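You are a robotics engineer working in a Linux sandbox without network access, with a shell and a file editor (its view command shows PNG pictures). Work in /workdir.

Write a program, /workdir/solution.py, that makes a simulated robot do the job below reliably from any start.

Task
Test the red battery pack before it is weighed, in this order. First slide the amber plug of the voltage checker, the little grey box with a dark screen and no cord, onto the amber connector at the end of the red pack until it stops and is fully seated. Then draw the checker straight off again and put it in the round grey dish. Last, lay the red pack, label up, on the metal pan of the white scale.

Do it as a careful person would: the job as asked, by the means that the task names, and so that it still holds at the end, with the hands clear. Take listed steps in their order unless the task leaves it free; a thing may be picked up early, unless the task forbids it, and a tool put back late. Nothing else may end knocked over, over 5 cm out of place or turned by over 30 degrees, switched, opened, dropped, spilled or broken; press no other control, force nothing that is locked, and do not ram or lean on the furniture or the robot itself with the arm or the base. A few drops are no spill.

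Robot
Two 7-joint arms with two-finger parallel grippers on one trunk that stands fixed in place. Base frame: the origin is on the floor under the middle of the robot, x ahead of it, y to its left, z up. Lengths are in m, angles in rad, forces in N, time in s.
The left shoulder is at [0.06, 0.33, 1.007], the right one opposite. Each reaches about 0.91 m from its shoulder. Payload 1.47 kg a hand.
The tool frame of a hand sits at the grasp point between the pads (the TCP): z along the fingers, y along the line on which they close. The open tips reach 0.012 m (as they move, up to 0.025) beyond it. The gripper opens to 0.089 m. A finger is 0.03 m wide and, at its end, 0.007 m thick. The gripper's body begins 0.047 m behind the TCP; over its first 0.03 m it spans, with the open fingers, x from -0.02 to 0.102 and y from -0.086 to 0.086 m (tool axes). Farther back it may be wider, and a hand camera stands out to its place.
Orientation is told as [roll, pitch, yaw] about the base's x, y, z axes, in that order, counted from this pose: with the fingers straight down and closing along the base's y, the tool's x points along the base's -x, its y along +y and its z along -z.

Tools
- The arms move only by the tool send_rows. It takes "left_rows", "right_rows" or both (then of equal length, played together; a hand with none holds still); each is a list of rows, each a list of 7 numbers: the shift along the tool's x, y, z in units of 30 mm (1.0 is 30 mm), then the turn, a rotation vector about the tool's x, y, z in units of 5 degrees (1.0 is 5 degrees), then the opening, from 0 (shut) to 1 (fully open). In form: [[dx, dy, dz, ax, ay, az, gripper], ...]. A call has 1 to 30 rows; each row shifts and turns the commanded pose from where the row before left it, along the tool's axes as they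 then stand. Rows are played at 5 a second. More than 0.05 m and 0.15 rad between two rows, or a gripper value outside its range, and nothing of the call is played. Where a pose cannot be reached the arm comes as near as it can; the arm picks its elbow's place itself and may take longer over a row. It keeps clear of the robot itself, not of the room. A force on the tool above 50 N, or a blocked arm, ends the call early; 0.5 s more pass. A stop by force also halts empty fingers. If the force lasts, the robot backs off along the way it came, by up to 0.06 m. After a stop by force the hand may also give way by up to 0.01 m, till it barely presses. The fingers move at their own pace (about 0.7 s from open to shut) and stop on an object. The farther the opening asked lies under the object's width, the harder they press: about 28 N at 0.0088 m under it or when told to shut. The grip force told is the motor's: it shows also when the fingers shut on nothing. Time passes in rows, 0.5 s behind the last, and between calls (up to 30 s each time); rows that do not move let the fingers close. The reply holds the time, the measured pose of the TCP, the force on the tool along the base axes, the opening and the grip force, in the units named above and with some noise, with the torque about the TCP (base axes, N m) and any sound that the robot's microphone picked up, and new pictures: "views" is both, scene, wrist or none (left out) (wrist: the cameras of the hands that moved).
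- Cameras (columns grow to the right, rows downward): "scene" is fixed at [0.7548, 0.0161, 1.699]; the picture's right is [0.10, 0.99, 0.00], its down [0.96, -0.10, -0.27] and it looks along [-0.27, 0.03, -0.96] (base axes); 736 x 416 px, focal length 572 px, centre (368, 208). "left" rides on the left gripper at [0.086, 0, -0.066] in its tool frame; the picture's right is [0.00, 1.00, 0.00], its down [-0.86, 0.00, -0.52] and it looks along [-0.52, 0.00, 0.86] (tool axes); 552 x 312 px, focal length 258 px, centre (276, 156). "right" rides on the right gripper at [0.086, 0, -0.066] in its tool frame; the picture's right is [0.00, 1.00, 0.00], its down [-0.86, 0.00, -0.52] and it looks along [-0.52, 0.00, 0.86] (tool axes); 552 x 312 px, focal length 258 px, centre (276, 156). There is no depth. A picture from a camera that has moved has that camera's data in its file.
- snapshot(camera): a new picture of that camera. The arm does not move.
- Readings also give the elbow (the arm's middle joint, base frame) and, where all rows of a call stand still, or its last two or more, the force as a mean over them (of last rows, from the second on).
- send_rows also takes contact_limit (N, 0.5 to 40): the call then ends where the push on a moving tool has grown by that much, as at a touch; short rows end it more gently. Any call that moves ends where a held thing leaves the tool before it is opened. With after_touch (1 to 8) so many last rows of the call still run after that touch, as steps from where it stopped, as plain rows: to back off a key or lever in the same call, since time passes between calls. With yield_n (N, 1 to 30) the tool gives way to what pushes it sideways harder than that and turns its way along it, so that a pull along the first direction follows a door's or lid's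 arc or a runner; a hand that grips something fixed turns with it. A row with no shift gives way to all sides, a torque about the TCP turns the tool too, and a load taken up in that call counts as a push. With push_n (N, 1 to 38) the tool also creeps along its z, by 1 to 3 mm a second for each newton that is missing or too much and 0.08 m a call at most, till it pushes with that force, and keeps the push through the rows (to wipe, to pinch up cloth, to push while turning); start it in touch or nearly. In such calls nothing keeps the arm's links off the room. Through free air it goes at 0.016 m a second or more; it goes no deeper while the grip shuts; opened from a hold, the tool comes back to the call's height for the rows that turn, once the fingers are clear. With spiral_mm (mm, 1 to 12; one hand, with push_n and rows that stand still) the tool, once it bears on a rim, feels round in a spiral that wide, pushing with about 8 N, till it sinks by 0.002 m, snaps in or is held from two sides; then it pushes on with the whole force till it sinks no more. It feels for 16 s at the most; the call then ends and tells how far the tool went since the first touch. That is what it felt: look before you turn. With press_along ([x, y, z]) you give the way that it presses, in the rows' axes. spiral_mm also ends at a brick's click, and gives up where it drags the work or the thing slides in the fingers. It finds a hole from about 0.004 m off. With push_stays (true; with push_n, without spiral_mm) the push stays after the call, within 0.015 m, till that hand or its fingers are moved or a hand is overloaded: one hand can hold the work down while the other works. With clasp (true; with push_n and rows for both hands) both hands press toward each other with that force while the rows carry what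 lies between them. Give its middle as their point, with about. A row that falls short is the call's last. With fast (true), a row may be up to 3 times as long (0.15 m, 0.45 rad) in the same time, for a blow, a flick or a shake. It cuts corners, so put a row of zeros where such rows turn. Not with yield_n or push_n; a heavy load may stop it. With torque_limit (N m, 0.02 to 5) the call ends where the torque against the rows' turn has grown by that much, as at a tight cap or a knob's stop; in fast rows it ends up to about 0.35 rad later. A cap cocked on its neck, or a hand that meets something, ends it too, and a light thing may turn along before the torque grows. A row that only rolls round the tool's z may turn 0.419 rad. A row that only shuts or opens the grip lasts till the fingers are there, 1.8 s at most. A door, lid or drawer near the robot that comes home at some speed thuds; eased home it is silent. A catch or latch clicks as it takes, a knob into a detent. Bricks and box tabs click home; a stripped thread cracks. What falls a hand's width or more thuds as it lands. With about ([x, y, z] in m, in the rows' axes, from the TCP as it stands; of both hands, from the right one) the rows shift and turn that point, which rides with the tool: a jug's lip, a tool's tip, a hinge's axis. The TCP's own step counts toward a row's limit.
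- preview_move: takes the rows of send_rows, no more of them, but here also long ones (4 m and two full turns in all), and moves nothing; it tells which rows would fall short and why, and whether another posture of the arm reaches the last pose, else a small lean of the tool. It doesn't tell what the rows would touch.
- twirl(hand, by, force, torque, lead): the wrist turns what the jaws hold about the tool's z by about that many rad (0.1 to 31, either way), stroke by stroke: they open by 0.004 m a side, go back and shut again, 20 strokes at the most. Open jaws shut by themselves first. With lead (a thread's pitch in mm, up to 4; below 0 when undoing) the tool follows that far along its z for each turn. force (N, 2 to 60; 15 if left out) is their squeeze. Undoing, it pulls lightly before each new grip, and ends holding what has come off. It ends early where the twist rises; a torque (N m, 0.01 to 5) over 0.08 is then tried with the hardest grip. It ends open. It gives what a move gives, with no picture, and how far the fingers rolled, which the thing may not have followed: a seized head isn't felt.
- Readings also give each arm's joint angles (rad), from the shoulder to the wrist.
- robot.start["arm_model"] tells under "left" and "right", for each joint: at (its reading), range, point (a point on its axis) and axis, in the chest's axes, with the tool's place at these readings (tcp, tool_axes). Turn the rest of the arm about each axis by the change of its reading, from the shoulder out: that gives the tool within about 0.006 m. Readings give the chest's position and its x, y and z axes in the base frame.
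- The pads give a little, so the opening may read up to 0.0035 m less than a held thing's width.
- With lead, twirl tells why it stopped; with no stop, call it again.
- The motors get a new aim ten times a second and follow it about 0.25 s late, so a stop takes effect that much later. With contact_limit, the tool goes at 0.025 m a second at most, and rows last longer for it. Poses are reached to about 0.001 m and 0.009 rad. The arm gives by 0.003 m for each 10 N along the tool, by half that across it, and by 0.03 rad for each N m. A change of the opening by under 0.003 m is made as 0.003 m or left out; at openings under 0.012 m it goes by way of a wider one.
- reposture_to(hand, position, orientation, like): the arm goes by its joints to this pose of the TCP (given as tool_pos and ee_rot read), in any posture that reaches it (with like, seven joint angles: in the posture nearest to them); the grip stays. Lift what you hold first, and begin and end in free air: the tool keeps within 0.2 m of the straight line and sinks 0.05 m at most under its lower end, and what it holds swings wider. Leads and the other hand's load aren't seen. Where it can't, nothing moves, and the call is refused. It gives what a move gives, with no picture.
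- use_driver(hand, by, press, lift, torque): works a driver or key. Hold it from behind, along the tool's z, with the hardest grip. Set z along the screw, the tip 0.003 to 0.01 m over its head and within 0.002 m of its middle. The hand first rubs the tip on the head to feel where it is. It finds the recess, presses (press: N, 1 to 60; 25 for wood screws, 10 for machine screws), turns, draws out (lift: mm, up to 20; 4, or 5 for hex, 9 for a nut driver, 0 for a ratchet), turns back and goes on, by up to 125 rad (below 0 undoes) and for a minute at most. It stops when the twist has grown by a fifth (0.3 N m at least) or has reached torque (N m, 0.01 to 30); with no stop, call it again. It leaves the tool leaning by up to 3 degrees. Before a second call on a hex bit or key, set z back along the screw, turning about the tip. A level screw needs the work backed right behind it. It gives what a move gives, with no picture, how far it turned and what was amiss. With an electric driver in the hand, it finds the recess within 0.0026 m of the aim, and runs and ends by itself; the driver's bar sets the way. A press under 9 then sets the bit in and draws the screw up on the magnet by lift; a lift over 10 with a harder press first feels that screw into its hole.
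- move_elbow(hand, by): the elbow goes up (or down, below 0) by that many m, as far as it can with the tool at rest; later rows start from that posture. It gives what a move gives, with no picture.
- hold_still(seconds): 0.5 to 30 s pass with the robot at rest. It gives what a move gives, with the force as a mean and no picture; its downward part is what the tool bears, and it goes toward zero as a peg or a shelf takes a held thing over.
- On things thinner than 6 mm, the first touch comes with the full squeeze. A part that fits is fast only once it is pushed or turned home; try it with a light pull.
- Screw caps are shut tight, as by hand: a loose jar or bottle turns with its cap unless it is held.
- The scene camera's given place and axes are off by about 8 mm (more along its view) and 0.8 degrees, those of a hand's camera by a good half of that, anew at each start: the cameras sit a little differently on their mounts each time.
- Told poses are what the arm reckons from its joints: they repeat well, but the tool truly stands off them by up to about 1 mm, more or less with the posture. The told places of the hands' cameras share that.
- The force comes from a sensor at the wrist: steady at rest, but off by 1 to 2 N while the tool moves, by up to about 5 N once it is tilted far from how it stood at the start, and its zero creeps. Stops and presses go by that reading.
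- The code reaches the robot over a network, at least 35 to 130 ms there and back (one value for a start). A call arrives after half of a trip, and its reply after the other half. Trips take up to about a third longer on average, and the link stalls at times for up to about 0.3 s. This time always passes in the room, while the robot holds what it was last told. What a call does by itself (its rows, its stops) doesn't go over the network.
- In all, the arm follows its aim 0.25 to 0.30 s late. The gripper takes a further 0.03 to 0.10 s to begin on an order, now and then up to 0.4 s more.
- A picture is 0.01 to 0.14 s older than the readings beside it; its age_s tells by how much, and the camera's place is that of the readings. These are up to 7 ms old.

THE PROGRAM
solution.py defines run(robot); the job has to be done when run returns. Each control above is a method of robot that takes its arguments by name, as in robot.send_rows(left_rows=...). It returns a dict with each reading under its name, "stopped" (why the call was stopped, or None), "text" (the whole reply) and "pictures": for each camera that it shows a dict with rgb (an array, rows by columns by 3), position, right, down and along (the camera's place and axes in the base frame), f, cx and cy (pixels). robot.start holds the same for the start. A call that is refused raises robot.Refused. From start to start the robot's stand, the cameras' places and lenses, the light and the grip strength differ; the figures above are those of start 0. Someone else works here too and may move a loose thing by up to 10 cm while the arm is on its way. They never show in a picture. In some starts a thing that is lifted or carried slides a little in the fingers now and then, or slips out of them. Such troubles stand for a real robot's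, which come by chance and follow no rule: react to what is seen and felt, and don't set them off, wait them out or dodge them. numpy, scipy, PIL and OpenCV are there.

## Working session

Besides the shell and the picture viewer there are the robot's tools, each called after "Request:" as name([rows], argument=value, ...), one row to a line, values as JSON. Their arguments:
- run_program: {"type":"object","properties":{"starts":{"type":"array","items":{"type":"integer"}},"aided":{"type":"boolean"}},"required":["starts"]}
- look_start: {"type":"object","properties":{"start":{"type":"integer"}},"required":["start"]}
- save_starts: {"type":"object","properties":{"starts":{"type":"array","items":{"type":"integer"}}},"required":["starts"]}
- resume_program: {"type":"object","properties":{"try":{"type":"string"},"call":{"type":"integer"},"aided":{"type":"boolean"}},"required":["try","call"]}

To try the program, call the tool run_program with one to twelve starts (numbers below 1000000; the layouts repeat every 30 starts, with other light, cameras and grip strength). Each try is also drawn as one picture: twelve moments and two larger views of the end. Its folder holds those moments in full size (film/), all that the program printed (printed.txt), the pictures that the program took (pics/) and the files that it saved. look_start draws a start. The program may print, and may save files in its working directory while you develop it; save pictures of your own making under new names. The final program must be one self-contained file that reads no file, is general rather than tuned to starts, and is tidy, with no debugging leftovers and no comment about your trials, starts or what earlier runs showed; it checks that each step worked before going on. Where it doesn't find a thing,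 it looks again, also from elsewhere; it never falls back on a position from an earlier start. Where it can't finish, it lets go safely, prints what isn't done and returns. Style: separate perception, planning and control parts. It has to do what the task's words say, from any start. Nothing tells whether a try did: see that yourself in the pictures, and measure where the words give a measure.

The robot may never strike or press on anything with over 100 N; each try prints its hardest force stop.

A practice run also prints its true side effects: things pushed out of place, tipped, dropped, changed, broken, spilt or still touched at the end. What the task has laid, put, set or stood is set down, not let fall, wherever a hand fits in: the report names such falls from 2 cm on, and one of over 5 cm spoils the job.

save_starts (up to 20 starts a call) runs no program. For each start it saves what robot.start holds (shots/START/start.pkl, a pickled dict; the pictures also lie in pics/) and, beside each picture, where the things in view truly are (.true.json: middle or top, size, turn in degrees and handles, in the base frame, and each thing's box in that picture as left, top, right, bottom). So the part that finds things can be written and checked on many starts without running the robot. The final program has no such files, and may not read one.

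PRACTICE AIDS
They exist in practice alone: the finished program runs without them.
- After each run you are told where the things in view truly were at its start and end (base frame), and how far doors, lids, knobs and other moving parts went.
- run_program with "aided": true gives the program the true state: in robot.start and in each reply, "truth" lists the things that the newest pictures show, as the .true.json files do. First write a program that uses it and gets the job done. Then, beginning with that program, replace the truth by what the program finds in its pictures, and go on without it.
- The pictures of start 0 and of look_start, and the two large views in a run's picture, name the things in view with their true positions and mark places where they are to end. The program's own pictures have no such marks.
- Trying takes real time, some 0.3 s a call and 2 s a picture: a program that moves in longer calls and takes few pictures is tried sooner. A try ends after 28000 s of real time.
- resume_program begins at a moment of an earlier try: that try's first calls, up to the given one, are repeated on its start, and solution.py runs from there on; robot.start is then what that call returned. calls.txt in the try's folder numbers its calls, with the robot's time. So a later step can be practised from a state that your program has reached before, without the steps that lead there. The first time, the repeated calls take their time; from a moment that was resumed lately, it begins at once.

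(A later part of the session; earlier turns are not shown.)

```bash
cd /workdir && cat src/p1.py
```

```text
"""Tests the red pack with the voltage checker, stows the checker and lays the pack on the scale.

Lengths are in m, forces in N, and headings, yaws and tilts in degrees.
"""
import itertools
from dataclasses import dataclass

import cv2
import numpy as np
from scipy.spatial.transform import Rotation

# =============================================================================
# Geometry
# =============================================================================

UP = np.array([0.0, 0.0, 1.0])
FINGERS_DOWN = np.diag([-1.0, 1.0, -1.0])


def unit(v):
    return v / np.maximum(np.linalg.norm(v, axis=-1, keepdims=True), 1e-12)


def flat_distance(a, b):
    return np.linalg.norm(a[:2] - b[:2])


def turn(axis, degrees):
    return Rotation.from_euler(axis, degrees, degrees=True).as_matrix()


def wrap(degrees):
    return (degrees + 180.0) % 360.0 - 180.0


@dataclass
class Pose:
    """A frame: its origin, and its axes as the columns of a matrix."""
    p: np.ndarray
    R: np.ndarray

    @staticmethod
    def level(x, y, z, heading):
        return Pose(np.array([x, y, z], float), turn("z", heading))

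    @property
    def heading(self):
        return np.degrees(np.arctan2(self.R[1, 0], self.R[0, 0]))

    def __matmul__(self, other):
        return Pose(self.place(other.p), self.R @ other.R)

    def inverse(self):
        return Pose(-self.R.T @ self.p, self.R.T)

    def place(self, points):
        return np.asarray(points, float) @ self.R.T + self.p

    def shifted(self, by):
        return Pose(self.p + np.asarray(by, float), self.R)

    def nudged(self, step):
        """Shifted by step[:3] and turned by step[3:], both in its own axes."""
        return self @ Pose(step[:3], Rotation.from_rotvec(step[3:]).as_matrix())

    def angle_to(self, other):
        return np.degrees(Rotation.from_matrix(self.R.T @ other.R).magnitude())

    def is_near(self, other, distance, angle):
        return np.linalg.norm(self.p - other.p) < distance and self.angle_to(other) < angle


def offset(x=0.0, y=0.0, z=0.0):
    return Pose.level(x, y, z, 0.0)


@dataclass
class Box:
    pose: Pose
    size: tuple

    def carried_by(self, frame):
        return Box(frame @ self.pose, self.size)

    def hides(self, points, eye, shrink=0.0):
        local, half = self.pose.inverse(), np.array(self.size) / 2 - shrink
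        points = local.place(points)
        ray = local.place(eye) - points + 1e-9
        low, high = (-half - points) / ray, (half - points) / ray
        enter, leave = np.minimum(low, high).max(-1), np.maximum(low, high).min(-1)
        return (enter < leave) & (leave > 0) & (enter < 1)

    def gap_to(self, points):
        """Distance of the points from the box as seen from above."""
        local = self.pose.inverse().place(points)[..., :2]
        return np.linalg.norm(np.maximum(np.abs(local) - np.array(self.size[:2]) / 2, 0), axis=-1)


def tool_axes(yaw, tilt, roll=0.0):
    """At yaw 0 the hand's camera is on the robot's side; tilt leans the hand toward its camera."""
    return turn("ZYX", [yaw, -tilt, roll]) @ FINGERS_DOWN


def tool_angles(axes):
    """Yaw, tilt and roll; the yaw runs from 0 to 360, as the wrist cannot pass yaw 0."""
    yaw, pitch, roll = Rotation.from_matrix(axes @ FINGERS_DOWN).as_euler("ZYX", degrees=True)
    return np.array([yaw % 360, -pitch, roll])


def finger_reach(opening):
    """How far the fingertips stand out beyond the TCP."""
    return np.interp(opening, (0.0, 0.027, 0.036, 0.045, 0.053, 0.071, 0.089),
                     (0.025, 0.0255, 0.0249, 0.0239, 0.0226, 0.0185, 0.0128))


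def finger_points(opening):
    """Points over the ends and the backs of both fingers, in the tool frame."""
    profile = ((0.0, 0.0), (0.0075, 0.0), (0.0085, 0.015), (0.012, 0.025), (0.038, 0.035))
    return np.array([(x, side * (opening / 2 + out), finger_reach(opening) - back)
                     for x in np.linspace(-0.015, 0.015, 7)
                     for side in (-1, 1) for out, back in profile])


def hand_boxes(opening):
    """Fingers, their links and the gripper's body in the tool frame, a little oversize."""
    tip, boxes = finger_reach(opening), [Box(offset(0, 0, -0.13), (0.06, 0.17, 0.165))]
    for side in (-1, 1):
        boxes += [Box(offset(0, side * (opening / 2 + 0.004), tip - 0.02), (0.033, 0.012, 0.041)),
                  Box(offset(0, side * (opening / 2 + 0.018), tip - 0.055), (0.036, 0.04, 0.04))]
    return boxes


# =============================================================================
# Perception: edge models of the things
# =============================================================================

# How log(R, G, B) steps from outside an outline to inside it; 1 is a clear edge.
REDDER = (2.0, -2.0, 0.0)
LESS_RED = (-2.0, 2.0, 0.0)
DARKER = (-1.0, -1.2, -1.0)
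DARKER_AND_REDDER = (3.0, -3.8, -0.2)
A_SHADE_DARKER = (-2.5, -2.5, -2.5)
A_SHADE_LIGHTER = (2.5, 2.5, 2.5)
MORE_AMBER = (5.0, -3.5, -1.5)
ANY_STEP = (0.0, 0.0, 0.0)
ANY_STEP_GAIN = 4.0


def straight_edge(start, end, outward, count, faces=(UP, -UP), radius=0.0):
    """Samples of an edge that shows wherever just one of its two faces does."""
    start, end = np.array(start, float), np.array(end, float)
    return [(start + (end - start) * (i + 0.5) / count, unit(end - start),
             np.array(outward, float), *faces, radius) for i in range(count)]


def box_edges(box, radius, spacing):
    half, eye, samples = np.array(box.size) / 2 - radius, np.eye(3), []
    for along, a, b in itertools.product(range(3), (-1, 1), (-1, 1)):
        first, second = a * eye[(along + 1) % 3], b * eye[(along + 2) % 3]
        middle, arm = box.pose.p + half * (first + second), half * eye[along]
        count = max(1, round(2 * half[along] / spacing))
        samples += straight_edge(middle - arm, middle + arm, first + second, count,
                                 (first, second), radius)
    return samples


def patch_edges(centre, size, spacing):
    half, samples = np.array([*size, 0.0]) / 2, []
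    for along, side in itertools.product(range(2), (-1, 1)):
        outward, arm = side * np.eye(3)[1 - along], half * np.eye(3)[along]
        middle = centre + half * outward
        samples += straight_edge(middle - arm, middle + arm, outward,
                                 max(2, round(size[along] / spacing)))
    return samples


def ring_edges(centre, radius, count, wall=0.0):
    """Samples of a level circle, at the foot of a wall of this slope if one is given."""
    spokes = [turn("z", 360 * i / count)[:, 0] for i in range(count)]
    return [(centre + radius * s, np.cross(UP, s), s, UP - wall * s, -UP, 0.0) for s in spokes]


def open_finger_edges():
    samples = []
    for side in (-1, 1):
        for start, end, outward, count in (
                ((-0.011, 0.0445, 0.0111), (0.011, 0.0445, 0.0111), (0, 0, 1), 8),
                ((-0.0145, 0.0445, -0.012), (-0.0145, 0.0445, 0.008), (-1, 0, 0), 8),
                ((0.0152, 0.047, 0.0108), (0.0152, 0.0505, 0.0108), (0, 0, 1), 4),
                ((0.0152, 0.052, -0.003), (0.0152, 0.052, 0.008), (0, 1, 0), 6),
                ((0.0152, 0.053, -0.019), (0.0152, 0.053, -0.009), (0, 1, 0), 6)):
            samples += straight_edge(*(np.array([start, end, outward]) * (1, side, 1)), count)
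    return samples


class Shape:
    """The outlines of a thing in its own frame: x ahead, z up from its foot."""

    def __init__(self, name, outlines, bounds=None, solids=(), grain=0.002, is_round=False):
        self.name, self.bounds, self.solids = name, bounds, solids
        self.grain, self.is_round = grain, is_round
        samples = [(*s, step, part) for part, (edges, step) in enumerate(outlines) for s in edges]
        (self.point, self.tangent, self.outward, self.face_a, self.face_b, self.radius,
         self.step, self.part) = (np.array(column) for column in zip(*samples))

    def outline(self, eye):
        """Index, place and outward direction of the edge samples seen from eye."""
        ray = eye - self.point
        shown = ((ray * self.face_a).sum(1) > 0) != ((ray * self.face_b).sum(1) > 0)
        across = unit(np.cross(self.tangent, ray))
        across *= np.sign((across * self.outward).sum(1))[:, None]
        points = self.point + self.radius[:, None] * across
        for solid in self.solids:
            shown &= ~solid.hides(points, eye, shrink=0.0012)
        return np.flatnonzero(shown), points[shown], across[shown]


class Block(Shape):
    """A rounded box with a dark patch on top and an amber connector at its +x end."""

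    def __init__(self, name, size, radius, nose, patch_x, patch_size, steps):
        self.length, self.width, self.height = size
        self.nose = self.length / 2 + nose
        self.patch = Box(offset(patch_x, 0, self.height), (*patch_size, 0.0))
        body = Box(offset(z=self.height / 2), size)
        connector = Box(offset(self.nose - nose / 2, 0, self.height / 2), (nose, 0.0157, 0.008))
        edges = (box_edges(body, radius, 0.004), patch_edges(self.patch.pose.p, patch_size, 0.004),
                 box_edges(connector, 0.0005, 0.003))
        bounds = Box(offset(nose / 2, 0, self.height / 2), np.add(size, (nose, 0, 0)))
        super().__init__(name, zip(edges, steps), bounds, (body, connector))

    def leaning(self, pitch):
        """The block's pose with one end propped up and the other at height 0."""
        return Pose(abs(np.sin(np.radians(pitch))) * self.nose * UP, turn("y", pitch))


PACK = Block("red pack", (0.072, 0.0337, 0.021), 0.004, 0.011, 0.0056, (0.0432, 0.0246),
             (REDDER, LESS_RED, ANY_STEP))
CHECKER = Block("checker", (0.0485, 0.032, 0.013), 0.003, 0.010, -0.002, (0.0124, 0.0266),
                (DARKER, DARKER_AND_REDDER, MORE_AMBER))

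DISH_RADIUS, DISH_HEIGHT = 0.046, 0.020
DISH_FLOOR_RADIUS, DISH_FLOOR = 0.0347, 0.002
DISH = Shape("dish", [
    (ring_edges((0, 0, DISH_HEIGHT), DISH_RADIUS, 20), A_SHADE_LIGHTER),
    (ring_edges((0, 0, DISH_HEIGHT), DISH_RADIUS - 0.0022, 40), A_SHADE_DARKER),
    (ring_edges((0, 0, DISH_FLOOR), DISH_FLOOR_RADIUS, 40, wall=2.0), ANY_STEP),
], Box(offset(z=DISH_HEIGHT / 2), (2 * DISH_RADIUS, 2 * DISH_RADIUS, DISH_HEIGHT)), is_round=True)

# The scale's frame lies under the middle of its pan; its keys are toward -x.
PAN_SIZE, PAN_HEIGHT = 0.124, 0.030
PAN = Box(offset(z=PAN_HEIGHT - 0.002), (PAN_SIZE, PAN_SIZE, 0.004))
SCALE_BODY = Box(offset(-0.024, 0, 0.011), (0.180, 0.130, 0.022))
SCALE = Shape("scale", [
    (box_edges(SCALE_BODY, 0.005, 0.016), ANY_STEP),
    (patch_edges((0, 0, PAN_HEIGHT), (PAN_SIZE, PAN_SIZE), 0.014), ANY_STEP),
    (ring_edges((-0.092, -0.045, 0.023), 0.008, 8)
     + ring_edges((-0.092, 0.045, 0.023), 0.008, 8), DARKER),
    (patch_edges((-0.092, 0, 0.022), (0.020, 0.050), 0.010), ANY_STEP),
], Box(offset(-0.024, 0, PAN_HEIGHT / 2), (0.180, 0.130, PAN_HEIGHT)), (SCALE_BODY, PAN), 0.003)

OPEN_FINGERS = Shape("fingers", [(open_finger_edges(), DARKER)])


# =============================================================================
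# Perception: finding the models in pictures
# =============================================================================

def told_camera(picture):
    axes = np.array([picture[k] for k in ("right", "down", "along")], float).T
    return Pose(np.array(picture["position"], float), Rotation.from_matrix(axes).as_matrix())


class View:
    """A picture, its camera (axes: right, down, along) and the boxes that stand in its way."""

    def __init__(self, picture, camera, obstacles=()):
        self.camera, self.obstacles = camera, obstacles
        self.focal = picture["f"]
        self.centre = np.array([picture["cx"], picture["cy"]]) - 0.5
        self.rgb = np.asarray(picture["rgb"], np.float32)
        self.colour = cv2.GaussianBlur(self.rgb, (0, 0), 0.7) + 12.0

    def project(self, points):
        local = self.camera.inverse().place(points)
        return self.centre + self.focal * local[..., :2] / np.maximum(local[..., 2:], 1e-4)

    def sees(self, points):
        pixels = self.project(points)
        seen = ((pixels > 2) & (pixels < np.array(self.rgb.shape[1::-1]) - 3)).all(-1)
        for box in self.obstacles:
            seen[seen] = ~box.hides(points[seen], self.camera.p)
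        return seen

    def colour_at(self, pixels):
        maps = np.clip(pixels, -9, 9999).astype(np.float32)
        return cv2.remap(self.colour, maps, None, cv2.INTER_LINEAR,
                         borderMode=cv2.BORDER_REPLICATE)


def edge_strength(change, step):
    """How well a change of log colour (last axis) answers the expected step."""
    step = np.asarray(step)
    return np.where(step.any(-1), (change * step).sum(-1),
                    ANY_STEP_GAIN * np.linalg.norm(change, axis=-1))


def match_edges(view, shape, pose, reach):
    """For each visible edge sample, the best picture edge within reach (m) across it.

    Returns the samples' indices, offsets (px), strengths, and the offsets'
    derivatives by a nudge of the pose.
    """
    index, points, across = shape.outline(pose.inverse().place(view.camera.p))
    seen = view.sees(pose.place(points))
    index, points, across = index[seen], points[seen], across[seen]
    if len(index) < 8:
        return None
    pixels, tiny = view.project(pose.place(points)), 1e-4
    by_axis = np.stack([view.project(pose.place(points + tiny * axis)) - pixels
                        for axis in np.eye(3)], 1) / tiny
    tangent = unit(np.einsum("nij,ni->nj", by_axis, shape.tangent[index]))
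    normal = tangent[:, ::-1] * (1, -1)
    slope = np.einsum("nij,nj->ni", by_axis, normal)
    sense = np.sign((slope * across).sum(1))[:, None]
    normal, slope = normal * sense, slope * sense

    window = max(1.5, reach * np.median(np.linalg.norm(slope, axis=1)))
    count = int(np.ceil(2 * window)) + 5
    offsets = np.arange(-count, count + 1) / 2
    line = pixels[:, None] + offsets[:, None] * normal[:, None]
    profile = sum(view.colour_at(line + s * tangent[:, None]) for s in (-1, 0, 1)) / 3
    inside, outside, offsets = profile[:, :-4], profile[:, 4:], offsets[2:-2]
    strength = edge_strength(np.log(inside / outside), shape.step[index][:, None])
    peak = (strength[:, 3:-3] >= strength[:, 2:-4]) & (strength[:, 3:-3] >= strength[:, 4:-2])
    liked = np.tanh(strength / 2) * np.exp(-0.25 * (offsets / window) ** 2)
    best = np.where(peak, liked[:, 3:-3], -1).argmax(1) + 3
    rows = np.arange(len(index))
    found = np.clip(strength[rows, best] * peak[rows, best - 3], 0, 1)

    # Log colours tell what an edge is; plain ones tell without bias where it lies.
    change = inside - outside
    steep = np.einsum("nkc,nc->nk", change, change[rows, best])
    best += steep[rows[:, None], best[:, None] + np.arange(-2, 3)].argmax(1) - 2
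    before, at, after = (steep[rows, best + k] for k in (-1, 0, 1))
    fine = np.clip((after - before) / np.maximum(2 * at - before - after, 1e-6), -1, 1) / 4
    return index, offsets[best] + fine, found, np.hstack([slope, np.cross(points, slope)])


@dataclass
class Sighting:
    pose: Pose
    score: float      # share of the visible outline that the picture confirms
    shown: float      # share of the outline that is in view

    @property
    def merit(self):
        return self.score * min(1.0, 0.5 + self.shown)


def fit(view, shape, pose, spread, reach=0.005):
    """Draws a pose onto the picture's edges; spread bounds its six nudges (m, rad)."""
    spread, total = np.array(spread), np.zeros(6)
    for share in (1.0, 0.6, 0.35, 0.2, 0.2):
        matches = match_edges(view, shape, pose, reach * share)
        if matches is None:
            return Sighting(pose, 0.0, 0.0)
        _, shift, strength, slope = matches
        step = np.zeros(6)
        for blur in (8.0, 4.0, 2.0, 1.0, 1.0):
            miss = (shift - slope @ step) / (blur * max(share, 0.5))
            weight = 4 * strength / (1 + miss ** 2)
            step = np.linalg.solve((slope.T * weight) @ slope + np.diag(spread ** -2),
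                                   slope.T @ (weight * shift) - total / spread ** 2)
        pose, total = pose.nudged(step), total + step
    return rate(view, shape, pose)


def rate(view, shape, pose):
    matches = match_edges(view, shape, pose, 0.0008)
    if matches is None:
        return Sighting(pose, 0.0, 0.0)
    index, shift, strength, slope = matches
    slack = np.maximum(1.0, 0.0007 * np.linalg.norm(slope[:, :3], axis=1))
    support = strength * np.exp(-0.5 * (shift / slack) ** 4)
    parts = [shape.part[index] == part for part in np.unique(shape.part[index])]
    score = np.average([support[p].mean() for p in parts], weights=[p.sum() ** 0.5 for p in parts])
    whole = len(shape.outline(pose.inverse().place(view.camera.p))[0])
    return Sighting(pose, score, len(index) / whole)


def candidates(view, shape, rest, area, count=5):
    """Likely poses within area (x0, x1, y0, y1) of a shape that lies as rest does.

    The picture is rectified onto the plane of the shape's top, and the outline
    as seen from above is slid and turned over it.
    """
    index, points, across = shape.outline(rest.inverse().place(rest.p + 100 * UP))
    points, across = rest.place(points), across @ rest.R.T
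    grain, top = shape.grain, np.percentile(points[:, 2], 75)
    pad = int(np.linalg.norm(points[:, :2], axis=1).max() / grain) + 2
    xs, ys = (np.arange(lo - pad * grain, hi + pad * grain, grain)
              for lo, hi in (area[:2], area[2:]))
    plane = np.stack(np.broadcast_arrays(xs[:, None], ys[None, :], top), -1)
    colour = sum(view.colour_at(view.project(plane + np.r_[corner, 0] * grain / 4))
                 for corner in itertools.product((-1, 1), repeat=2)) / 4
    seen = view.sees(plane)
    d_x, d_y = np.gradient(-2 * np.log(colour), axis=(0, 1))
    answers = {}

    def answer(step, sector):
        if (step, sector) not in answers:
            c, s = np.cos(sector * np.pi / 8), np.sin(sector * np.pi / 8)
            match = (edge_strength(c * d_x + s * d_y, np.float32(step))
                     - 0.7 * np.abs(edge_strength(c * d_y - s * d_x, np.float32(step))))
            match = cv2.dilate(np.clip(match * seen, 0, 1).astype(np.float32), np.ones((3, 3)))
            answers[step, sector] = (100 * np.where(seen, match, 0.3)).astype(np.uint16)
        return answers[step, sector]

    rows, columns = len(xs) - 2 * pad, len(ys) - 2 * pad
    headings = [0] if shape.is_round else range(0, 360, 6)
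    scores = np.zeros((len(headings), rows, columns), np.uint16)
    for score, heading in zip(scores, headings):
        cells = np.rint(points @ turn("z", heading).T / grain).astype(int) + pad
        bearings = np.arctan2(across[:, 1], across[:, 0]) + np.radians(heading)
        sectors = np.rint(bearings / (np.pi / 8)).astype(int) % 16
        for (i, j, _), sector, step in zip(cells, sectors, shape.step[index]):
            score += answer(tuple(step), sector)[i:i + rows, j:j + columns]

    best, poses = cv2.blur(scores.max(0).astype(np.float32), (3, 3)), []
    for _ in range(count):
        i, j = np.unravel_index(best.argmax(), best.shape)
        if best[i, j] < 35 * len(index):
            break
        heading = headings[scores[:, i, j].argmax()]
        poses += [Pose.level(xs[i + pad], ys[j + pad], 0, heading + flip) @ rest
                  for flip in ((0,) if shape.is_round else (0, 180))]
        best[max(0, i - 4):i + 5, max(0, j - 4):j + 5] = 0
    return poses


# Spreads of the nudges x, y, z, roll, pitch, yaw that a fit may make.
LYING = (0.02, 0.02, 1e-5, 1e-5, 1e-5, 0.3)
ANY_HEIGHT = (0.02, 0.02, 0.02, 1e-5, 1e-5, 0.3)
LEANING = (0.02, 0.02, 0.02, 0.03, 0.3, 0.3)
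IN_FINGERS = (0.0002, 0.0005, 0.002, 1e-5, 0.01, 0.005)
SHIFTED = (0.003, 0.003, 1e-5, 1e-5, 1e-5, 0.003)


def best_of(sightings):
    return max(sightings, key=lambda s: s.merit, default=Sighting(None, 0.0, 0.0))


def search(view, shape, rest, area, spread):
    return best_of(fit(view, shape, pose, spread) for pose in candidates(view, shape, rest, area))


def camera_mount(picture, told):
    """Where a hand's camera sits in the tool frame, judged by the open fingers in its picture."""
    view, spread = View(picture, told), (0.01, 0.01, 0.01, 0.004, 0.004, 0.004)
    guesses = itertools.product((-0.004, 0, 0.004), (-0.004, 0, 0.004), (-0.008, 0, 0.008))
    best = best_of(fit(view, OPEN_FINGERS, offset(*told.R @ guess), spread) for guess in guesses)
    best = fit(view, OPEN_FINGERS, best.pose, spread, reach=0.002)
    return Sighting(best.pose.inverse() @ told, best.score, best.shown)


def sag_in_fingers(view, block, gripped):
    """How far the block's lowest point has sunk from the pose in which it was gripped."""
    best, sag = 0.4, None
    for sunk, pitch in itertools.product(np.arange(0, 0.019, 0.002), (0, -0.15, 0.15)):
        guess = gripped.nudged(np.array([0, 0, -sunk, 0, pitch, 0]))
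        seen = fit(view, block, guess, IN_FINGERS, reach=0.002)
        slide = gripped.inverse() @ seen.pose
        tipped = abs(slide.R[2, 0])
        if seen.score - 0.3 * tipped > best:
            best, sag = seen.score - 0.3 * tipped, tipped * block.length / 2 - slide.p[2]
    return sag


def screen_glow(view, checker):
    """Share of the checker's screen that glows red."""
    grid = np.mgrid[-0.5:0.5:16j, -0.5:0.5:40j, 0:0:1j].reshape(3, -1).T * CHECKER.patch.size
    pixels = view.project((checker @ CHECKER.patch.pose).place(grid))
    red, green, _ = view.colour_at(pixels[None]).T
    return np.mean((red > 110) & (red > 1.5 * green))
```

```bash
cd /workdir && sed -n 1,420p src/p2.py
```

```text
# =============================================================================
# Perception: what is known of the bench
# =============================================================================

THINGS = (PACK, CHECKER, DISH, SCALE)
USUAL_BENCH_HEIGHT = 0.75
WORK_AREA = (0.40, 0.95, -0.55, 0.55)
CONVINCING = 0.5


def area_round(point, reach):
    return point[0] - reach, point[0] + reach, point[1] - reach, point[1] + reach


class World:
    """Where the things are, kept up to date from the cameras and the hands' readings."""

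    def __init__(self, robot, arms):
        self.robot, self.arms = robot, arms
        self.bench = USUAL_BENCH_HEIGHT
        self.places = {}        # where each thing last lay
        self.mounts = {}        # each hand's camera in its tool frame
        self.first_seen = {}    # each hand's load in its tool frame, as it looked when gripped
        self.told_mounts = {
            arm: arm.pose.inverse() @ told_camera(robot.start["pictures"][arm.side])
            for arm in arms}

    def pose(self, shape):
        for arm in self.arms:
            if arm.load is shape:
                return arm.load_pose
        return self.places.get(shape)

    def bounds(self, shape):
        return shape.bounds.carried_by(self.pose(shape))

    def support(self, point):
        """Height of what a loose thing at this point lies on."""
        if SCALE in self.places and PAN.carried_by(self.places[SCALE]).gap_to(point) == 0:
            return self.bench + PAN_HEIGHT
        if DISH in self.places and flat_distance(point, self.places[DISH].p) < DISH_RADIUS / 2:
            return self.bench + DISH_FLOOR
        return self.bench

    def laid_flat(self, shape, pose):
        height = self.support(pose.p) if isinstance(shape, Block) else self.bench
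        return Pose.level(*pose.p[:2], height, pose.heading)

    def lies_flat(self, shape):
        pose = self.pose(shape)
        return pose.is_near(self.laid_flat(shape, pose), 0.004, 4)

    def gap_to(self, shape, points):
        """Distance of the points from a thing, or from the dish's wall, as seen from above."""
        if shape is not DISH:
            return self.bounds(shape).gap_to(points)
        radius = np.linalg.norm((points - self.pose(DISH).p)[..., :2], axis=-1)
        return np.maximum(0.0, np.maximum(radius - DISH_RADIUS, DISH_FLOOR_RADIUS - radius))

    def top(self, shape):
        return self.pose(shape).p[2] + shape.bounds.size[2]

    def may_lean(self, shape, pose):
        """Whether a block at this pose reaches over the dish's wall or the scale."""
        return isinstance(shape, Block) and any(
            self.gap_to(holder, pose.place(shape.point)).min() < 0.005
            for holder in (DISH, SCALE) if holder in self.places)

    def rests_on(self, shape, holder):
        pose = self.pose(shape)
        distance = flat_distance(pose.p, self.pose(holder).p)
        if holder is DISH:
            return distance < 0.03 and pose.p[2] < self.top(DISH) - 0.002
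        return distance < 0.02 and self.lies_flat(shape)

    def plug_touches(self):
        """Whether the checker's plug is on, or right at, the pack's connector."""
        tip = (self.pose(PACK).inverse() @ self.pose(CHECKER)).place((CHECKER.nose, 0, 0))
        return -0.011 < tip[0] - PACK.nose < 0.003 and abs(tip[1]) < 0.006

    def snapshot(self, camera):
        return self.robot.snapshot(camera=camera)["pictures"][camera]

    def obstacles(self, shape):
        boxes = []
        for arm in self.arms:
            boxes += [box.carried_by(arm.pose) for box in hand_boxes(arm.width)]
            if arm.load not in (None, shape):
                boxes += [box.carried_by(arm.load_pose) for box in arm.load.solids]
        return boxes

    def view(self, arm, shape, picture=None):
        """What the arm's camera shows, for finding the shape in it."""
        picture = picture or self.snapshot(arm.side)
        return View(picture, arm.pose @ self.mounts[arm], self.obstacles(shape))

    def calibrate(self, arm, picture):
        """Sets the camera's mount once, from a picture that shows the open fingers well."""
        if arm not in self.mounts:
            mount = camera_mount(picture, self.told_mounts[arm])
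            if mount.merit > 0.75:
                self.mounts[arm] = mount.pose
        return arm in self.mounts

    def glimpse(self, shapes):
        """Rough places from the scene camera, of those shapes that it shows."""
        picture, rough = self.snapshot("scene"), {}
        view = View(picture, told_camera(picture), self.obstacles(None))
        for shape in shapes:
            seen = search(view, shape, offset(z=self.bench), WORK_AREA, LYING)
            if seen.merit > 0.9 * CONVINCING:
                rough[shape] = seen.pose.p
        return rough

    def spot(self, view, shape, centre):
        """Searches the view round centre for the shape, and notes where it lies.

        The first full view of the dish and of the scale also tells the bench's height.
        """
        area, bench = area_round(centre, 0.15), offset(z=self.bench)
        rests = [bench, bench @ offset(z=PAN_HEIGHT)] if isinstance(shape, Block) else [bench]
        seen = best_of(search(view, shape, rest, area, ANY_HEIGHT) for rest in rests)
        if isinstance(shape, Block) and (seen.merit < CONVINCING or self.may_lean(shape, seen.pose)):
            seen = best_of([seen] + [search(view, shape, bench @ shape.leaning(pitch), area, LEANING)
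                                     for pitch in (-25, 25)])
        if seen.merit < CONVINCING:
            return False
        if shape not in self.places and not isinstance(shape, Block) and seen.shown > 0.7:
            self.bench = np.mean([seen.pose.p[2]] + [
                self.places[other].p[2] for other in (DISH, SCALE) if other in self.places])
        return self.confirm(view, shape, seen.pose)

    def confirm(self, view, shape, near=None):
        """Whether the shape lies about where it is thought to; notes its exact place."""
        near = near or self.places[shape]
        seen = fit(view, shape, self.laid_flat(shape, near), LYING)
        if self.may_lean(shape, near):
            leaning = fit(view, shape, near, LEANING)
            if leaning.merit > seen.merit + 0.08 and not leaning.pose.is_near(seen.pose, 0.008, 8):
                seen = leaning
        if seen.merit >= CONVINCING:
            self.places[shape] = seen.pose
        return seen.merit >= CONVINCING

    def find_again(self, view, shape):
        return self.confirm(view, shape) or self.spot(view, shape, self.places[shape].p)

    def note_grasp(self, arm):
        """Keeps how a load looks that has just been gripped, to tell later slides by."""
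        seen = fit(self.view(arm, arm.load), arm.load, arm.load_pose, IN_FINGERS, reach=0.002)
        self.first_seen[arm] = arm.pose.inverse() @ seen.pose

    def follow_load(self, arm, picture=None):
        """Looks how far the load has slid down in the fingers."""
        view = self.view(arm, arm.load, picture)
        sag = sag_in_fingers(view, arm.load, arm.pose @ self.first_seen[arm])
        if sag is not None and sag > arm.sag + 0.0015:
            arm.sag = sag


# =============================================================================
# Planning
# =============================================================================

HOVER = 0.04             # of the fingertips over a grasp
TIP_CLEARANCE = 0.002    # of the shut fingertips over the support
FINGER_PLAY = 0.007      # between each finger and the block as they come down
LOAD_CLEARANCE = 0.011   # of a carried thing over what lies along its way
TEST_GRIP = (0, 12.0)    # from behind, the hands leaning apart while pack and checker meet
TEST_GAP = 0.03          # between plug and connector as the two are taken up
HANDY_SPOT = np.array([0.61, -0.05])    # within easy reach of both hands


def camera_lookout(point, bench):
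    """A tool pose from which the hand's camera looks straight down on the point."""
    return Pose(np.array([point[0] - 0.04, point[1], bench + 0.14]), tool_axes(180, -31))


def lookout_points(side):
    sign = 1 if side == "left" else -1
    return [np.array([x, sign * y]) for y in (0.3, 0.1, -0.1) for x in (0.58, 0.74)]


def carrying_grips(pose):
    """Grips, as (turn from the block's heading, tilt), the most upright first."""
    turns = sorted((0, 180), key=lambda t: abs(wrap(pose.heading + t - 180)))
    return [(t, tilt) for tilt in (0, -8, 8, -16, 16, -24, -32, -40)
            for t in turns if abs(wrap(pose.heading + t - 180)) < 125]


def grasp_pose(world, shape, grip):
    """The tool pose that takes a block across its width, with the fingertips near its foot."""
    pose, axes = world.pose(shape), tool_axes(*grip)
    clearance = TIP_CLEARANCE if world.lies_flat(shape) else 2.5 * TIP_CLEARANCE
    tip = np.array([0.003 if shape is CHECKER else 0.0, 0.0, clearance + 0.0135 * abs(axes[2, 0])])
    return pose @ Pose(tip - finger_reach(shape.width) * axes[:, 2], axes)


def squared_by_fingers(seen):
    """A block's pose in the tool frame once the fingers have centred it and turned it square."""
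    ahead, across = unit(seen.R[:, 0] * (1, 0, 1)), unit(seen.R[:, 1] * (0, 1, 0))
    return Pose(seen.p * (1, 0, 1), np.column_stack([ahead, across, np.cross(ahead, across)]))


def finger_room(world, shape, grasp):
    """How far the open fingers keep off the other things as they come down round the block."""
    points = grasp.place(finger_points(shape.width + 2 * FINGER_PLAY))
    return min(world.gap_to(other, points[points[:, 2] < world.top(other)]).min(initial=1.0)
               for other in THINGS if other is not shape)


def way_out(world, shape, grasp):
    """A short shift of a block that makes room for the fingers, toward the middle if it may."""
    def gain(shift):
        room = min(0.012, finger_room(world, shape, grasp.shifted(shift)))
        return room - 0.1 * flat_distance(grasp.p + shift, HANDY_SPOT)
    return max((0.025 * turn("z", bearing)[:, 0] for bearing in range(0, 360, 15)), key=gain)


def facing(pack, gap):
    """The checker's pose with its plug in line with the pack's connector, gap away."""
    lift = (PACK.height - CHECKER.height) / 2
    return pack @ Pose.level(PACK.nose + gap + CHECKER.nose, 0, lift, 180)


def waiting_place(world, pack):
    """Where the checker lies on the bench before it is taken up for the test."""
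    return world.laid_flat(CHECKER, facing(pack, TEST_GAP))


def test_place(world):
    """A place for the pack, connector to the left, with room for both hands and the checker."""
    nearest = min(world.bounds(shape).pose.p[0] for shape in (DISH, SCALE))
    options = []
    for x, y in itertools.product(nearest + np.arange(0, 0.09, 0.01), np.arange(-0.3, 0.2, 0.01)):
        place = Pose.level(x, y, world.bench, 90)
        checker = facing(place, TEST_GAP)
        line = np.linspace(place.place((-0.02, 0, 0)), checker.place((-0.02, 0, 0)), 6)
        room = min(world.gap_to(DISH, line).min(), world.gap_to(SCALE, line).min(),
                   world.gap_to(PACK, checker.p))
        options.append((flat_distance(place.p, HANDY_SPOT) + 10 * max(0, 0.06 - room), place))
    return min(options, key=lambda option: option[0])[1]


def carry_height(world, shape, goal):
    """Height of the load's foot that just clears what lies along the way."""
    start = world.pose(shape)
    way, sweep = np.linspace(start.p, goal.p, 30), np.hypot(shape.nose, shape.width / 2) + 0.005
    tops = [world.top(other) for other in THINGS
            if other is not shape and world.gap_to(other, way).min() < sweep]
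    return max([goal.p[2], *tops]) + LOAD_CLEARANCE


def centred_on(world, shape, holder):
    """The block's pose in the middle of the dish or the pan, heading as it does now."""
    centre, heading = world.pose(holder).p, world.pose(shape).heading
    middle = Pose.level(*centre[:2], world.support(centre), heading)
    return middle @ offset(-0.0033 if shape is CHECKER else -0.0055)


# =============================================================================
# Control
# =============================================================================

FULL_OPENING = 0.089
PARKING_POSTURE = [0.0, 0.0, 0.0, 2.3, 0.0, 0.8, 0.5]


class Setback(Exception):
    """A step went wrong in a way that a fresh attempt may mend."""


class Link:
    """Sends rows to the robot and keeps its newest readings."""

    def __init__(self, robot):
        self.robot, self.readings = robot, robot.start

    def send(self, rows, **options):
        """Plays rows, given by arm. Tells whether the call ended at a touch."""
        self.readings = self.robot.send_rows(
            **{f"{arm.side}_rows": own for arm, own in rows.items()}, **options)
        for arm in rows:
            if arm.load and not arm.has_load():
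                raise Setback(f"the {arm.load.name} slipped out of the fingers")
        stopped = self.readings["stopped"]
        if stopped and "contact_limit" not in options:
            raise Setback(f"a move was stopped: {stopped}")
        return bool(stopped)


class Arm:
    def __init__(self, link, side):
        self.link, self.side = link, side
        self.opening = FULL_OPENING
        self.load = None     # the shape in the fingers
        self.grasp = None    # its pose in the tool frame as it was gripped
        self.sag = 0.0       # how far it has slid down since

    def reading(self, name):
        return np.array(self.link.readings[f"{self.side}_{name}"], float)

    @property
    def pose(self):
        turned = Rotation.from_euler("xyz", self.reading("ee_rot")).as_matrix()
        return Pose(self.reading("tool_pos"), turned @ FINGERS_DOWN)

    @property
    def load_pose(self):
        return self.pose @ self.grasp @ offset(z=-self.sag)

    @property
    def width(self):
        return float(self.reading("gripper_width"))

    @property
    def force(self):
        return self.reading("contact_force")

    def has_load(self):
        return self.load is not None and abs(self.width - self.load.width) < 0.004

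    def row(self, step=offset()):
        turned = np.degrees(Rotation.from_matrix(step.R).as_rotvec())
        return np.r_[step.p / 0.03, turned / 5, self.opening / FULL_OPENING].tolist()

    def rows_through(self, poses, stride, swing=7.0):
        """Rows from the present pose through the given ones, in straight lines."""
        rows, at = [], self.pose
        for goal in poses:
            first, last = (np.r_[pose.p, tool_angles(pose.R)] for pose in (at, goal))
            count = max(1, int(np.ceil(max(np.linalg.norm((last - first)[:3]) / stride,
                                           np.abs(last - first)[3:].sum() / swing))))
            for place in np.linspace(first, last, count + 1)[1:]:
                ahead = Pose(place[:3], tool_axes(*place[3:]))
                rows.append(self.row(at.inverse() @ ahead))
                at = ahead
        return rows

    def can_reach(self, poses):
        rows = self.rows_through(poses, stride=0.5, swing=60.0)
        reply = self.link.robot.preview_move(**{f"{self.side}_rows": rows})
        return "fall short" not in reply["text"]

    def move(self, goal, stride=0.03, **options):
        """Goes to the goal or, with a contact_limit, till a touch; tells whether it touched."""
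        rows = self.rows_through([goal], stride) + [self.row()]
        for first in range(0, len(rows), 30):
            if self.link.send({self: rows[first:first + 30]}, **options):
                return True
        if not self.pose.is_near(goal, 0.005, 2.5):
            raise Setback(f"the {self.side} hand fell short of its goal")
        return False

    def tool_pose_for(self, load_pose):
        return load_pose @ self.load_pose.inverse() @ self.pose

    def move_load(self, goal, stride=0.02):
        self.move(self.tool_pose_for(goal), stride)

    def rise(self, height):
        if height > 0.001:
            self.move(self.pose.shifted(height * UP), 0.015)

    def lower(self, depth):
        """Feels its way down by depth at the most; tells whether it touched."""
        return self.move(self.pose.shifted(-depth * UP), 0.002, contact_limit=3)

    def set_opening(self, opening):
        self.opening = opening
        self.link.send({self: [self.row()]})

    def withdraw(self):
        self.rise(HOVER)
        self.set_opening(FULL_OPENING)

    def park(self, bench):
        """Goes aside, out of the scene camera's view and the other hand's way."""
        self.rise(bench + 0.12 - self.pose.p[2])
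        sign = 1 if self.side == "left" else -1
        turned = Rotation.from_matrix(tool_axes(180, -10) @ FINGERS_DOWN).as_euler("xyz")
        self.link.readings = self.link.robot.reposture_to(
            hand=self.side, position=[0.5, sign * 0.36, bench + 0.22],
            orientation=turned.tolist(), like=PARKING_POSTURE)


class Squeeze:
    """Presses the two hands' loads together, or pulls them apart, along one line."""

    STEP = 0.0015

    def __init__(self, link, left, right):
        self.link, self.left, self.right = link, left, right
        self.axis = right.load_pose.R[:, 0]
        self.tare = left.force - right.force
        self.snapped = False

    @property
    def force(self):
        return (self.left.force - self.right.force - self.tare) @ self.axis / 2

    @property
    def span(self):
        return (self.left.pose.p - self.right.pose.p) @ self.axis

    def close_by(self, distance):
        self.link.send({arm: [arm.row(offset(*arm.pose.R.T @ self.axis * sign * distance))]
                        for arm, sign in ((self.left, -1), (self.right, 1))})
        self.snapped |= "snap" in str(self.link.readings.get("heard"))

    def press(self):
        """Presses till a little beyond the snap, or with a firm hand's force if none comes."""
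        enough = 32.0
        for _ in range(40):
            self.close_by(self.STEP)
            if self.snapped:
                enough = min(enough, max(20.0, self.force + 4.0))
            if self.force >= enough:
```

```bash
cd /workdir && sed -n 420,900p src/p2.py
```

```text
            if self.force >= enough:
                return

    def pull(self):
        """Pulls till the loads part; tells whether they did."""
        parted = self.span + 0.008
        for _ in range(40):
            self.close_by(-self.STEP)
            if self.span > parted or self.force < -35.0:
                break
        return self.span > parted

    def ease(self):
        for _ in range(12):
            if abs(self.force) < 2.0:
                return
            self.close_by(np.clip(-0.0004 * self.force, -0.003, 0.003))


# =============================================================================
# The job
# =============================================================================

class Job:
    """The right hand deals with the pack and the scale, the left with the checker and the dish."""

    ATTEMPTS = 8

    def __init__(self, robot):
        self.link = Link(robot)
        self.left, self.right = Arm(self.link, "left"), Arm(self.link, "right")
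        self.arm_for = {PACK: self.right, SCALE: self.right, CHECKER: self.left, DISH: self.left}
        self.world = World(robot, (self.left, self.right))
        self.squeeze = None    # set while the hands hold pack and checker together

    # ---- Looking ------------------------------------------------------------

    def look_from_above(self, shape, point):
        arm, world = self.arm_for[shape], self.world
        lookout = camera_lookout(point, world.bench)
        if not arm.can_reach([lookout]):
            return False
        arm.move(lookout)
        picture = world.snapshot(arm.side)
        return (world.calibrate(arm, picture)
                and world.spot(world.view(arm, shape, picture), shape, point))

    def locate(self, shape, hint):
        """Finds a thing with the empty hand's camera: at the hint, else wherever it may be."""
        if hint is not None and self.look_from_above(shape, hint):
            return
        if self.left.load or self.right.load:
            raise Setback(f"the {shape.name} is not where it was")
        arm = self.arm_for[shape]
        arm.park(self.world.bench)
        points = [*self.world.glimpse([shape]).values(), *lookout_points(arm.side)]
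        if not any(self.look_from_above(shape, point) for point in points):
            raise Setback(f"the {shape.name} is not to be seen")

    def survey(self):
        world = self.world
        for arm in (self.right, self.left):
            arm.park(world.bench)
        hints = {shape: pose.p for shape, pose in world.places.items()}
        hints.update(world.glimpse(THINGS))
        for holder, block in ((SCALE, PACK), (DISH, CHECKER)):
            for shape in (holder, block):
                self.locate(shape, hints.get(shape))
            self.arm_for[block].park(world.bench)

    # ---- Taking up and setting down -----------------------------------------

    def choose_grip(self, shape, goal):
        """A grip with which the arm reaches both the block and the goal, with some to spare."""
        arm, pose = self.arm_for[shape], self.world.pose(shape)
        spare = np.array([0.02, 0.0, -0.005])
        for grip in carrying_grips(pose):
            grasp = grasp_pose(self.world, shape, grip)
            if arm.can_reach([grasp.shifted(HOVER * pose.R[:, 2]), grasp.shifted(spare),
                              (goal @ pose.inverse() @ grasp).shifted(spare)]):
                return grip
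        raise Setback(f"the {shape.name} is out of reach")

    def hover_over(self, shape, grip):
        """Brings the open hand over the block; False if that turns out to lie elsewhere."""
        arm, world = self.arm_for[shape], self.world
        aimed = world.pose(shape)
        arm.move(grasp_pose(world, shape, grip).shifted(HOVER * aimed.R[:, 2]))
        if not world.find_again(world.view(arm, shape), shape):
            self.locate(shape, aimed.p)
            return False
        return world.pose(shape).is_near(aimed, 0.006, 5)

    def drag_clear(self, shape, grasp):
        """Slides a block under the shut fingertips, away from what is in the fingers' way."""
        arm, world = self.arm_for[shape], self.world
        if not world.lies_flat(shape):
            raise Setback(f"there is no room to grip the {shape.name}")
        shift = way_out(world, shape, grasp)
        arm.set_opening(0.0)
        if arm.lower(HOVER - shape.height / 2):
            arm.move(arm.pose.shifted(shift), 0.004, push_n=5)
            world.places[shape] = world.pose(shape).shifted(shift)
        arm.withdraw()

    def try_pick(self, shape, grip):
        """Grips the block where it is thought to lie; False if that has to be tried afresh."""
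        arm, world = self.arm_for[shape], self.world
        if not self.hover_over(shape, grip):
            return False
        grasp = grasp_pose(world, shape, grip)
        if finger_room(world, shape, grasp) < 0.004:
            self.drag_clear(shape, grasp)
            return False

        arm.set_opening(shape.width + 2 * FINGER_PLAY)
        arm.move(grasp.shifted(HOVER * world.pose(shape).R[:, 2]))
        touched = arm.move(grasp, 0.004, contact_limit=4)
        if touched and arm.pose.p[2] < grasp.p[2] + 0.004:
            arm.rise(2 * TIP_CLEARANCE)
        elif touched or not world.confirm(world.view(arm, shape), shape):
            arm.withdraw()
            return False

        arm.set_opening(0.0)
        if abs(arm.width - shape.width) > 0.003:
            arm.set_opening(min(FULL_OPENING, max(arm.width, shape.width) + 2 * FINGER_PLAY))
            arm.withdraw()
            return False
        arm.grasp, arm.sag = squared_by_fingers(arm.pose.inverse() @ world.pose(shape)), 0.0
        arm.load = shape
        world.note_grasp(arm)
        return True

    def pick(self, shape, goal_for):
        """Takes the block up with a grip that also suits its goal."""
        if not any(self.try_pick(shape, self.choose_grip(shape, goal_for())) for _ in range(7)):
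            raise Setback(f"the {shape.name} could not be gripped")

    def carry(self, shape, goal):
        """Brings the load over the goal in legs, and lifts it again where it has slid down."""
        arm, world = self.arm_for[shape], self.world
        start, height = arm.load_pose, carry_height(world, shape, goal)
        swing = tool_angles(arm.tool_pose_for(goal).R)[0] - tool_angles(arm.pose.R)[0]
        legs = 1 + int(flat_distance(start.p, goal.p) / 0.08)
        for share in np.linspace(0, 1, legs + 1):
            arm.rise(height - arm.load_pose.p[2])
            x, y, _ = start.p + share * (goal.p - start.p)
            arm.move_load(Pose.level(x, y, height, start.heading + share * swing))
            world.follow_load(arm)

    def set_down(self, shape, height):
        """Lowers the load till it rests; False, and back up, if that is not about at the height."""
        arm = self.arm_for[shape]
        start = arm.pose
        touched = arm.lower(arm.load_pose.p[2] - height + 0.008)
        if touched and arm.load_pose.p[2] < height + 0.012:
            self.let_go(arm)
            return True
        arm.move(start, 0.01)
        return False

    def let_go(self, arm):
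        shape = arm.load
        self.world.places[shape] = self.world.laid_flat(shape, arm.load_pose)
        arm.load = None
        arm.set_opening(shape.width + 0.007)
        arm.withdraw()

    def shift(self, shape, place):
        """Moves a block to a place on the bench, unless it lies about there."""
        if self.world.pose(shape).is_near(place, 0.008, 5):
            return
        self.pick(shape, lambda: place)
        self.carry(shape, place)
        if not self.set_down(shape, place.p[2]):
            raise Setback(f"the {shape.name} did not come to rest on the bench")

    def hold_for_test(self, shape, place):
        """Grips the block from behind, as long as it still lies about at this place."""
        for _ in range(4):
            if not self.world.pose(shape).is_near(place, 0.02, 12):
                raise Setback(f"the {shape.name} does not lie where it was put")
            if self.try_pick(shape, TEST_GRIP):
                return
        raise Setback(f"the {shape.name} could not be held for the test")

    def deliver(self, shape, holder):
        """Sets the block down in the middle of the dish or the pan, and looks that it lies there."""
        arm, world = self.arm_for[shape], self.world
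        if arm.load is None and not world.rests_on(shape, holder):
            self.pick(shape, lambda: centred_on(world, shape, holder))
        for _ in range(5):
            if arm.load is None:
                break
            self.carry(shape, centred_on(world, shape, holder))
            if not world.find_again(world.view(arm, holder), holder):
                raise Setback(f"the {holder.name} is not where it was")
            goal = centred_on(world, shape, holder)
            if flat_distance(goal.p, arm.load_pose.p) < (0.0015 if holder is DISH else 0.005):
                self.set_down(shape, goal.p[2])
        if arm.load is not None:
            raise Setback(f"the {shape.name} could not be set down")
        for thing in (holder, shape):
            self.locate(thing, world.pose(holder).p)
        if not world.rests_on(shape, holder):
            raise Setback(f"the {shape.name} does not lie where it should")
        arm.park(world.bench)

    # ---- The steps of the task ----------------------------------------------

    def plug_in(self):
        world = self.world
        if world.plug_touches():
            self.draw_off()
            raise Setback("the plug may have sat on the connector only in part")
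        place = test_place(world)
        self.shift(CHECKER, waiting_place(world, place))
        self.left.park(world.bench)
        self.shift(PACK, place)
        self.hold_for_test(PACK, place)
        self.hold_for_test(CHECKER, waiting_place(world, world.pose(PACK)))
        self.line_up()

        self.squeeze = Squeeze(self.link, self.left, self.right)
        self.squeeze.press()
        lit = screen_glow(world.view(self.left, CHECKER), world.pose(CHECKER)) > 0.04
        self.squeeze.ease()
        if not (self.squeeze.snapped or lit):
            self.draw_off()
            raise Setback("the plug did not seat")

    def line_up(self):
        """Brings the plug close before the connector, as the left camera sees the two."""
        world, left = self.world, self.left
        pack = world.pose(PACK)
        left.rise(facing(pack, 0).p[2] - left.load_pose.p[2])
        for gap in (0.02, 0.012, 0.012):
            left.move_load(facing(pack, gap), 0.005)
            picture = world.snapshot("left")
            world.follow_load(left, picture)
            if left.sag:
                raise Setback("the checker slid in the fingers")
            seen = fit(world.view(left, PACK, picture), PACK, pack, SHIFTED, reach=0.003)
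            if seen.score > CONVINCING:
                pack = seen.pose
        left.move_load(facing(pack, 0.005), 0.003)

    def draw_off(self):
        world = self.world
        if self.squeeze is None and world.plug_touches():
            for shape in (PACK, CHECKER):
                self.hold_for_test(shape, world.pose(shape))
            self.squeeze = Squeeze(self.link, self.left, self.right)
        if self.squeeze is not None:
            if not self.squeeze.pull():
                raise Setback("the plug did not come off")
            axis, self.squeeze = self.squeeze.axis, None
            self.left.move(self.left.pose.shifted(0.015 * axis), 0.005)
            for arm in (self.left, self.right):
                world.follow_load(arm)
        if world.plug_touches():
            raise Setback("the plug is still on the connector")

    def stow_checker(self):
        self.deliver(CHECKER, DISH)

    def weigh_pack(self):
        self.deliver(PACK, SCALE)

    def last_look(self):
        """With the hands clear, sees from the scene camera that nothing has moved since."""
        world = self.world
        rough = world.glimpse((CHECKER, PACK))
        for shape, holder in ((CHECKER, DISH), (PACK, SCALE)):
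            if shape not in rough or flat_distance(rough[shape], world.pose(holder).p) > 0.04:
                self.locate(shape, world.pose(holder).p)
                self.deliver(shape, holder)

    # ---- Recovery -----------------------------------------------------------

    def put_back(self, arm):
        """Sets the load down where it last lay or, failing that, right below the hand."""
        shape, world = arm.load, self.world
        try:
            if flat_distance(arm.load_pose.p, world.places[shape].p) > 0.01:
                self.carry(shape, world.places[shape])
        except Setback:
            if not arm.has_load():
                raise
        arm.lower(arm.load_pose.p[2] - world.bench + 0.008)
        self.let_go(arm)

    def clear_hands(self):
        """Sets down whatever is held and lifts both hands off the bench."""
        world, arms = self.world, (self.left, self.right)
        for arm in arms:
            if arm.load and not arm.has_load():
                world.places[arm.load] = world.laid_flat(arm.load, arm.load_pose)
                arm.load = None
        squeeze, self.squeeze = self.squeeze, None
        if squeeze:
            squeeze.ease()
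        for arm in arms:
            if arm.load and squeeze:
                self.let_go(arm)
            elif arm.load:
                self.put_back(arm)
            elif arm.pose.p[2] < world.bench + 0.1:
                arm.withdraw()

    def attempt(self, step):
        """Runs a step, and after each setback clears the hands, looks round and runs it again."""
        for number in range(self.ATTEMPTS):
            try:
                if number or not self.world.places:
                    self.clear_hands()
                    self.survey()
                step()
                return True
            except (Setback, self.link.robot.Refused) as trouble:
                print(f"Setback: {trouble}")
        return False

    def give_up(self):
        for _ in range(3):
            try:
                self.clear_hands()
                for arm in (self.right, self.left):
                    arm.park(self.world.bench)
                return
            except (Setback, self.link.robot.Refused) as trouble:
                print(f"While letting go: {trouble}")


def run(robot):
    job = Job(robot)
    steps = [("seat the checker's plug on the pack's connector", job.plug_in),
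             ("draw the checker off again", job.draw_off),
             ("put the checker in the dish", job.stow_checker),
             ("lay the pack on the scale's pan", job.weigh_pack),
             ("make sure that both still lie there", job.last_look)]
    for number, (_, step) in enumerate(steps):
        if not job.attempt(step):
            job.give_up()
            print("Not done: " + "; ".join(task for task, _ in steps[number:]) + ".")
            return
    print("Done: the pack is tested and on the pan, and the checker is in the dish.")
```

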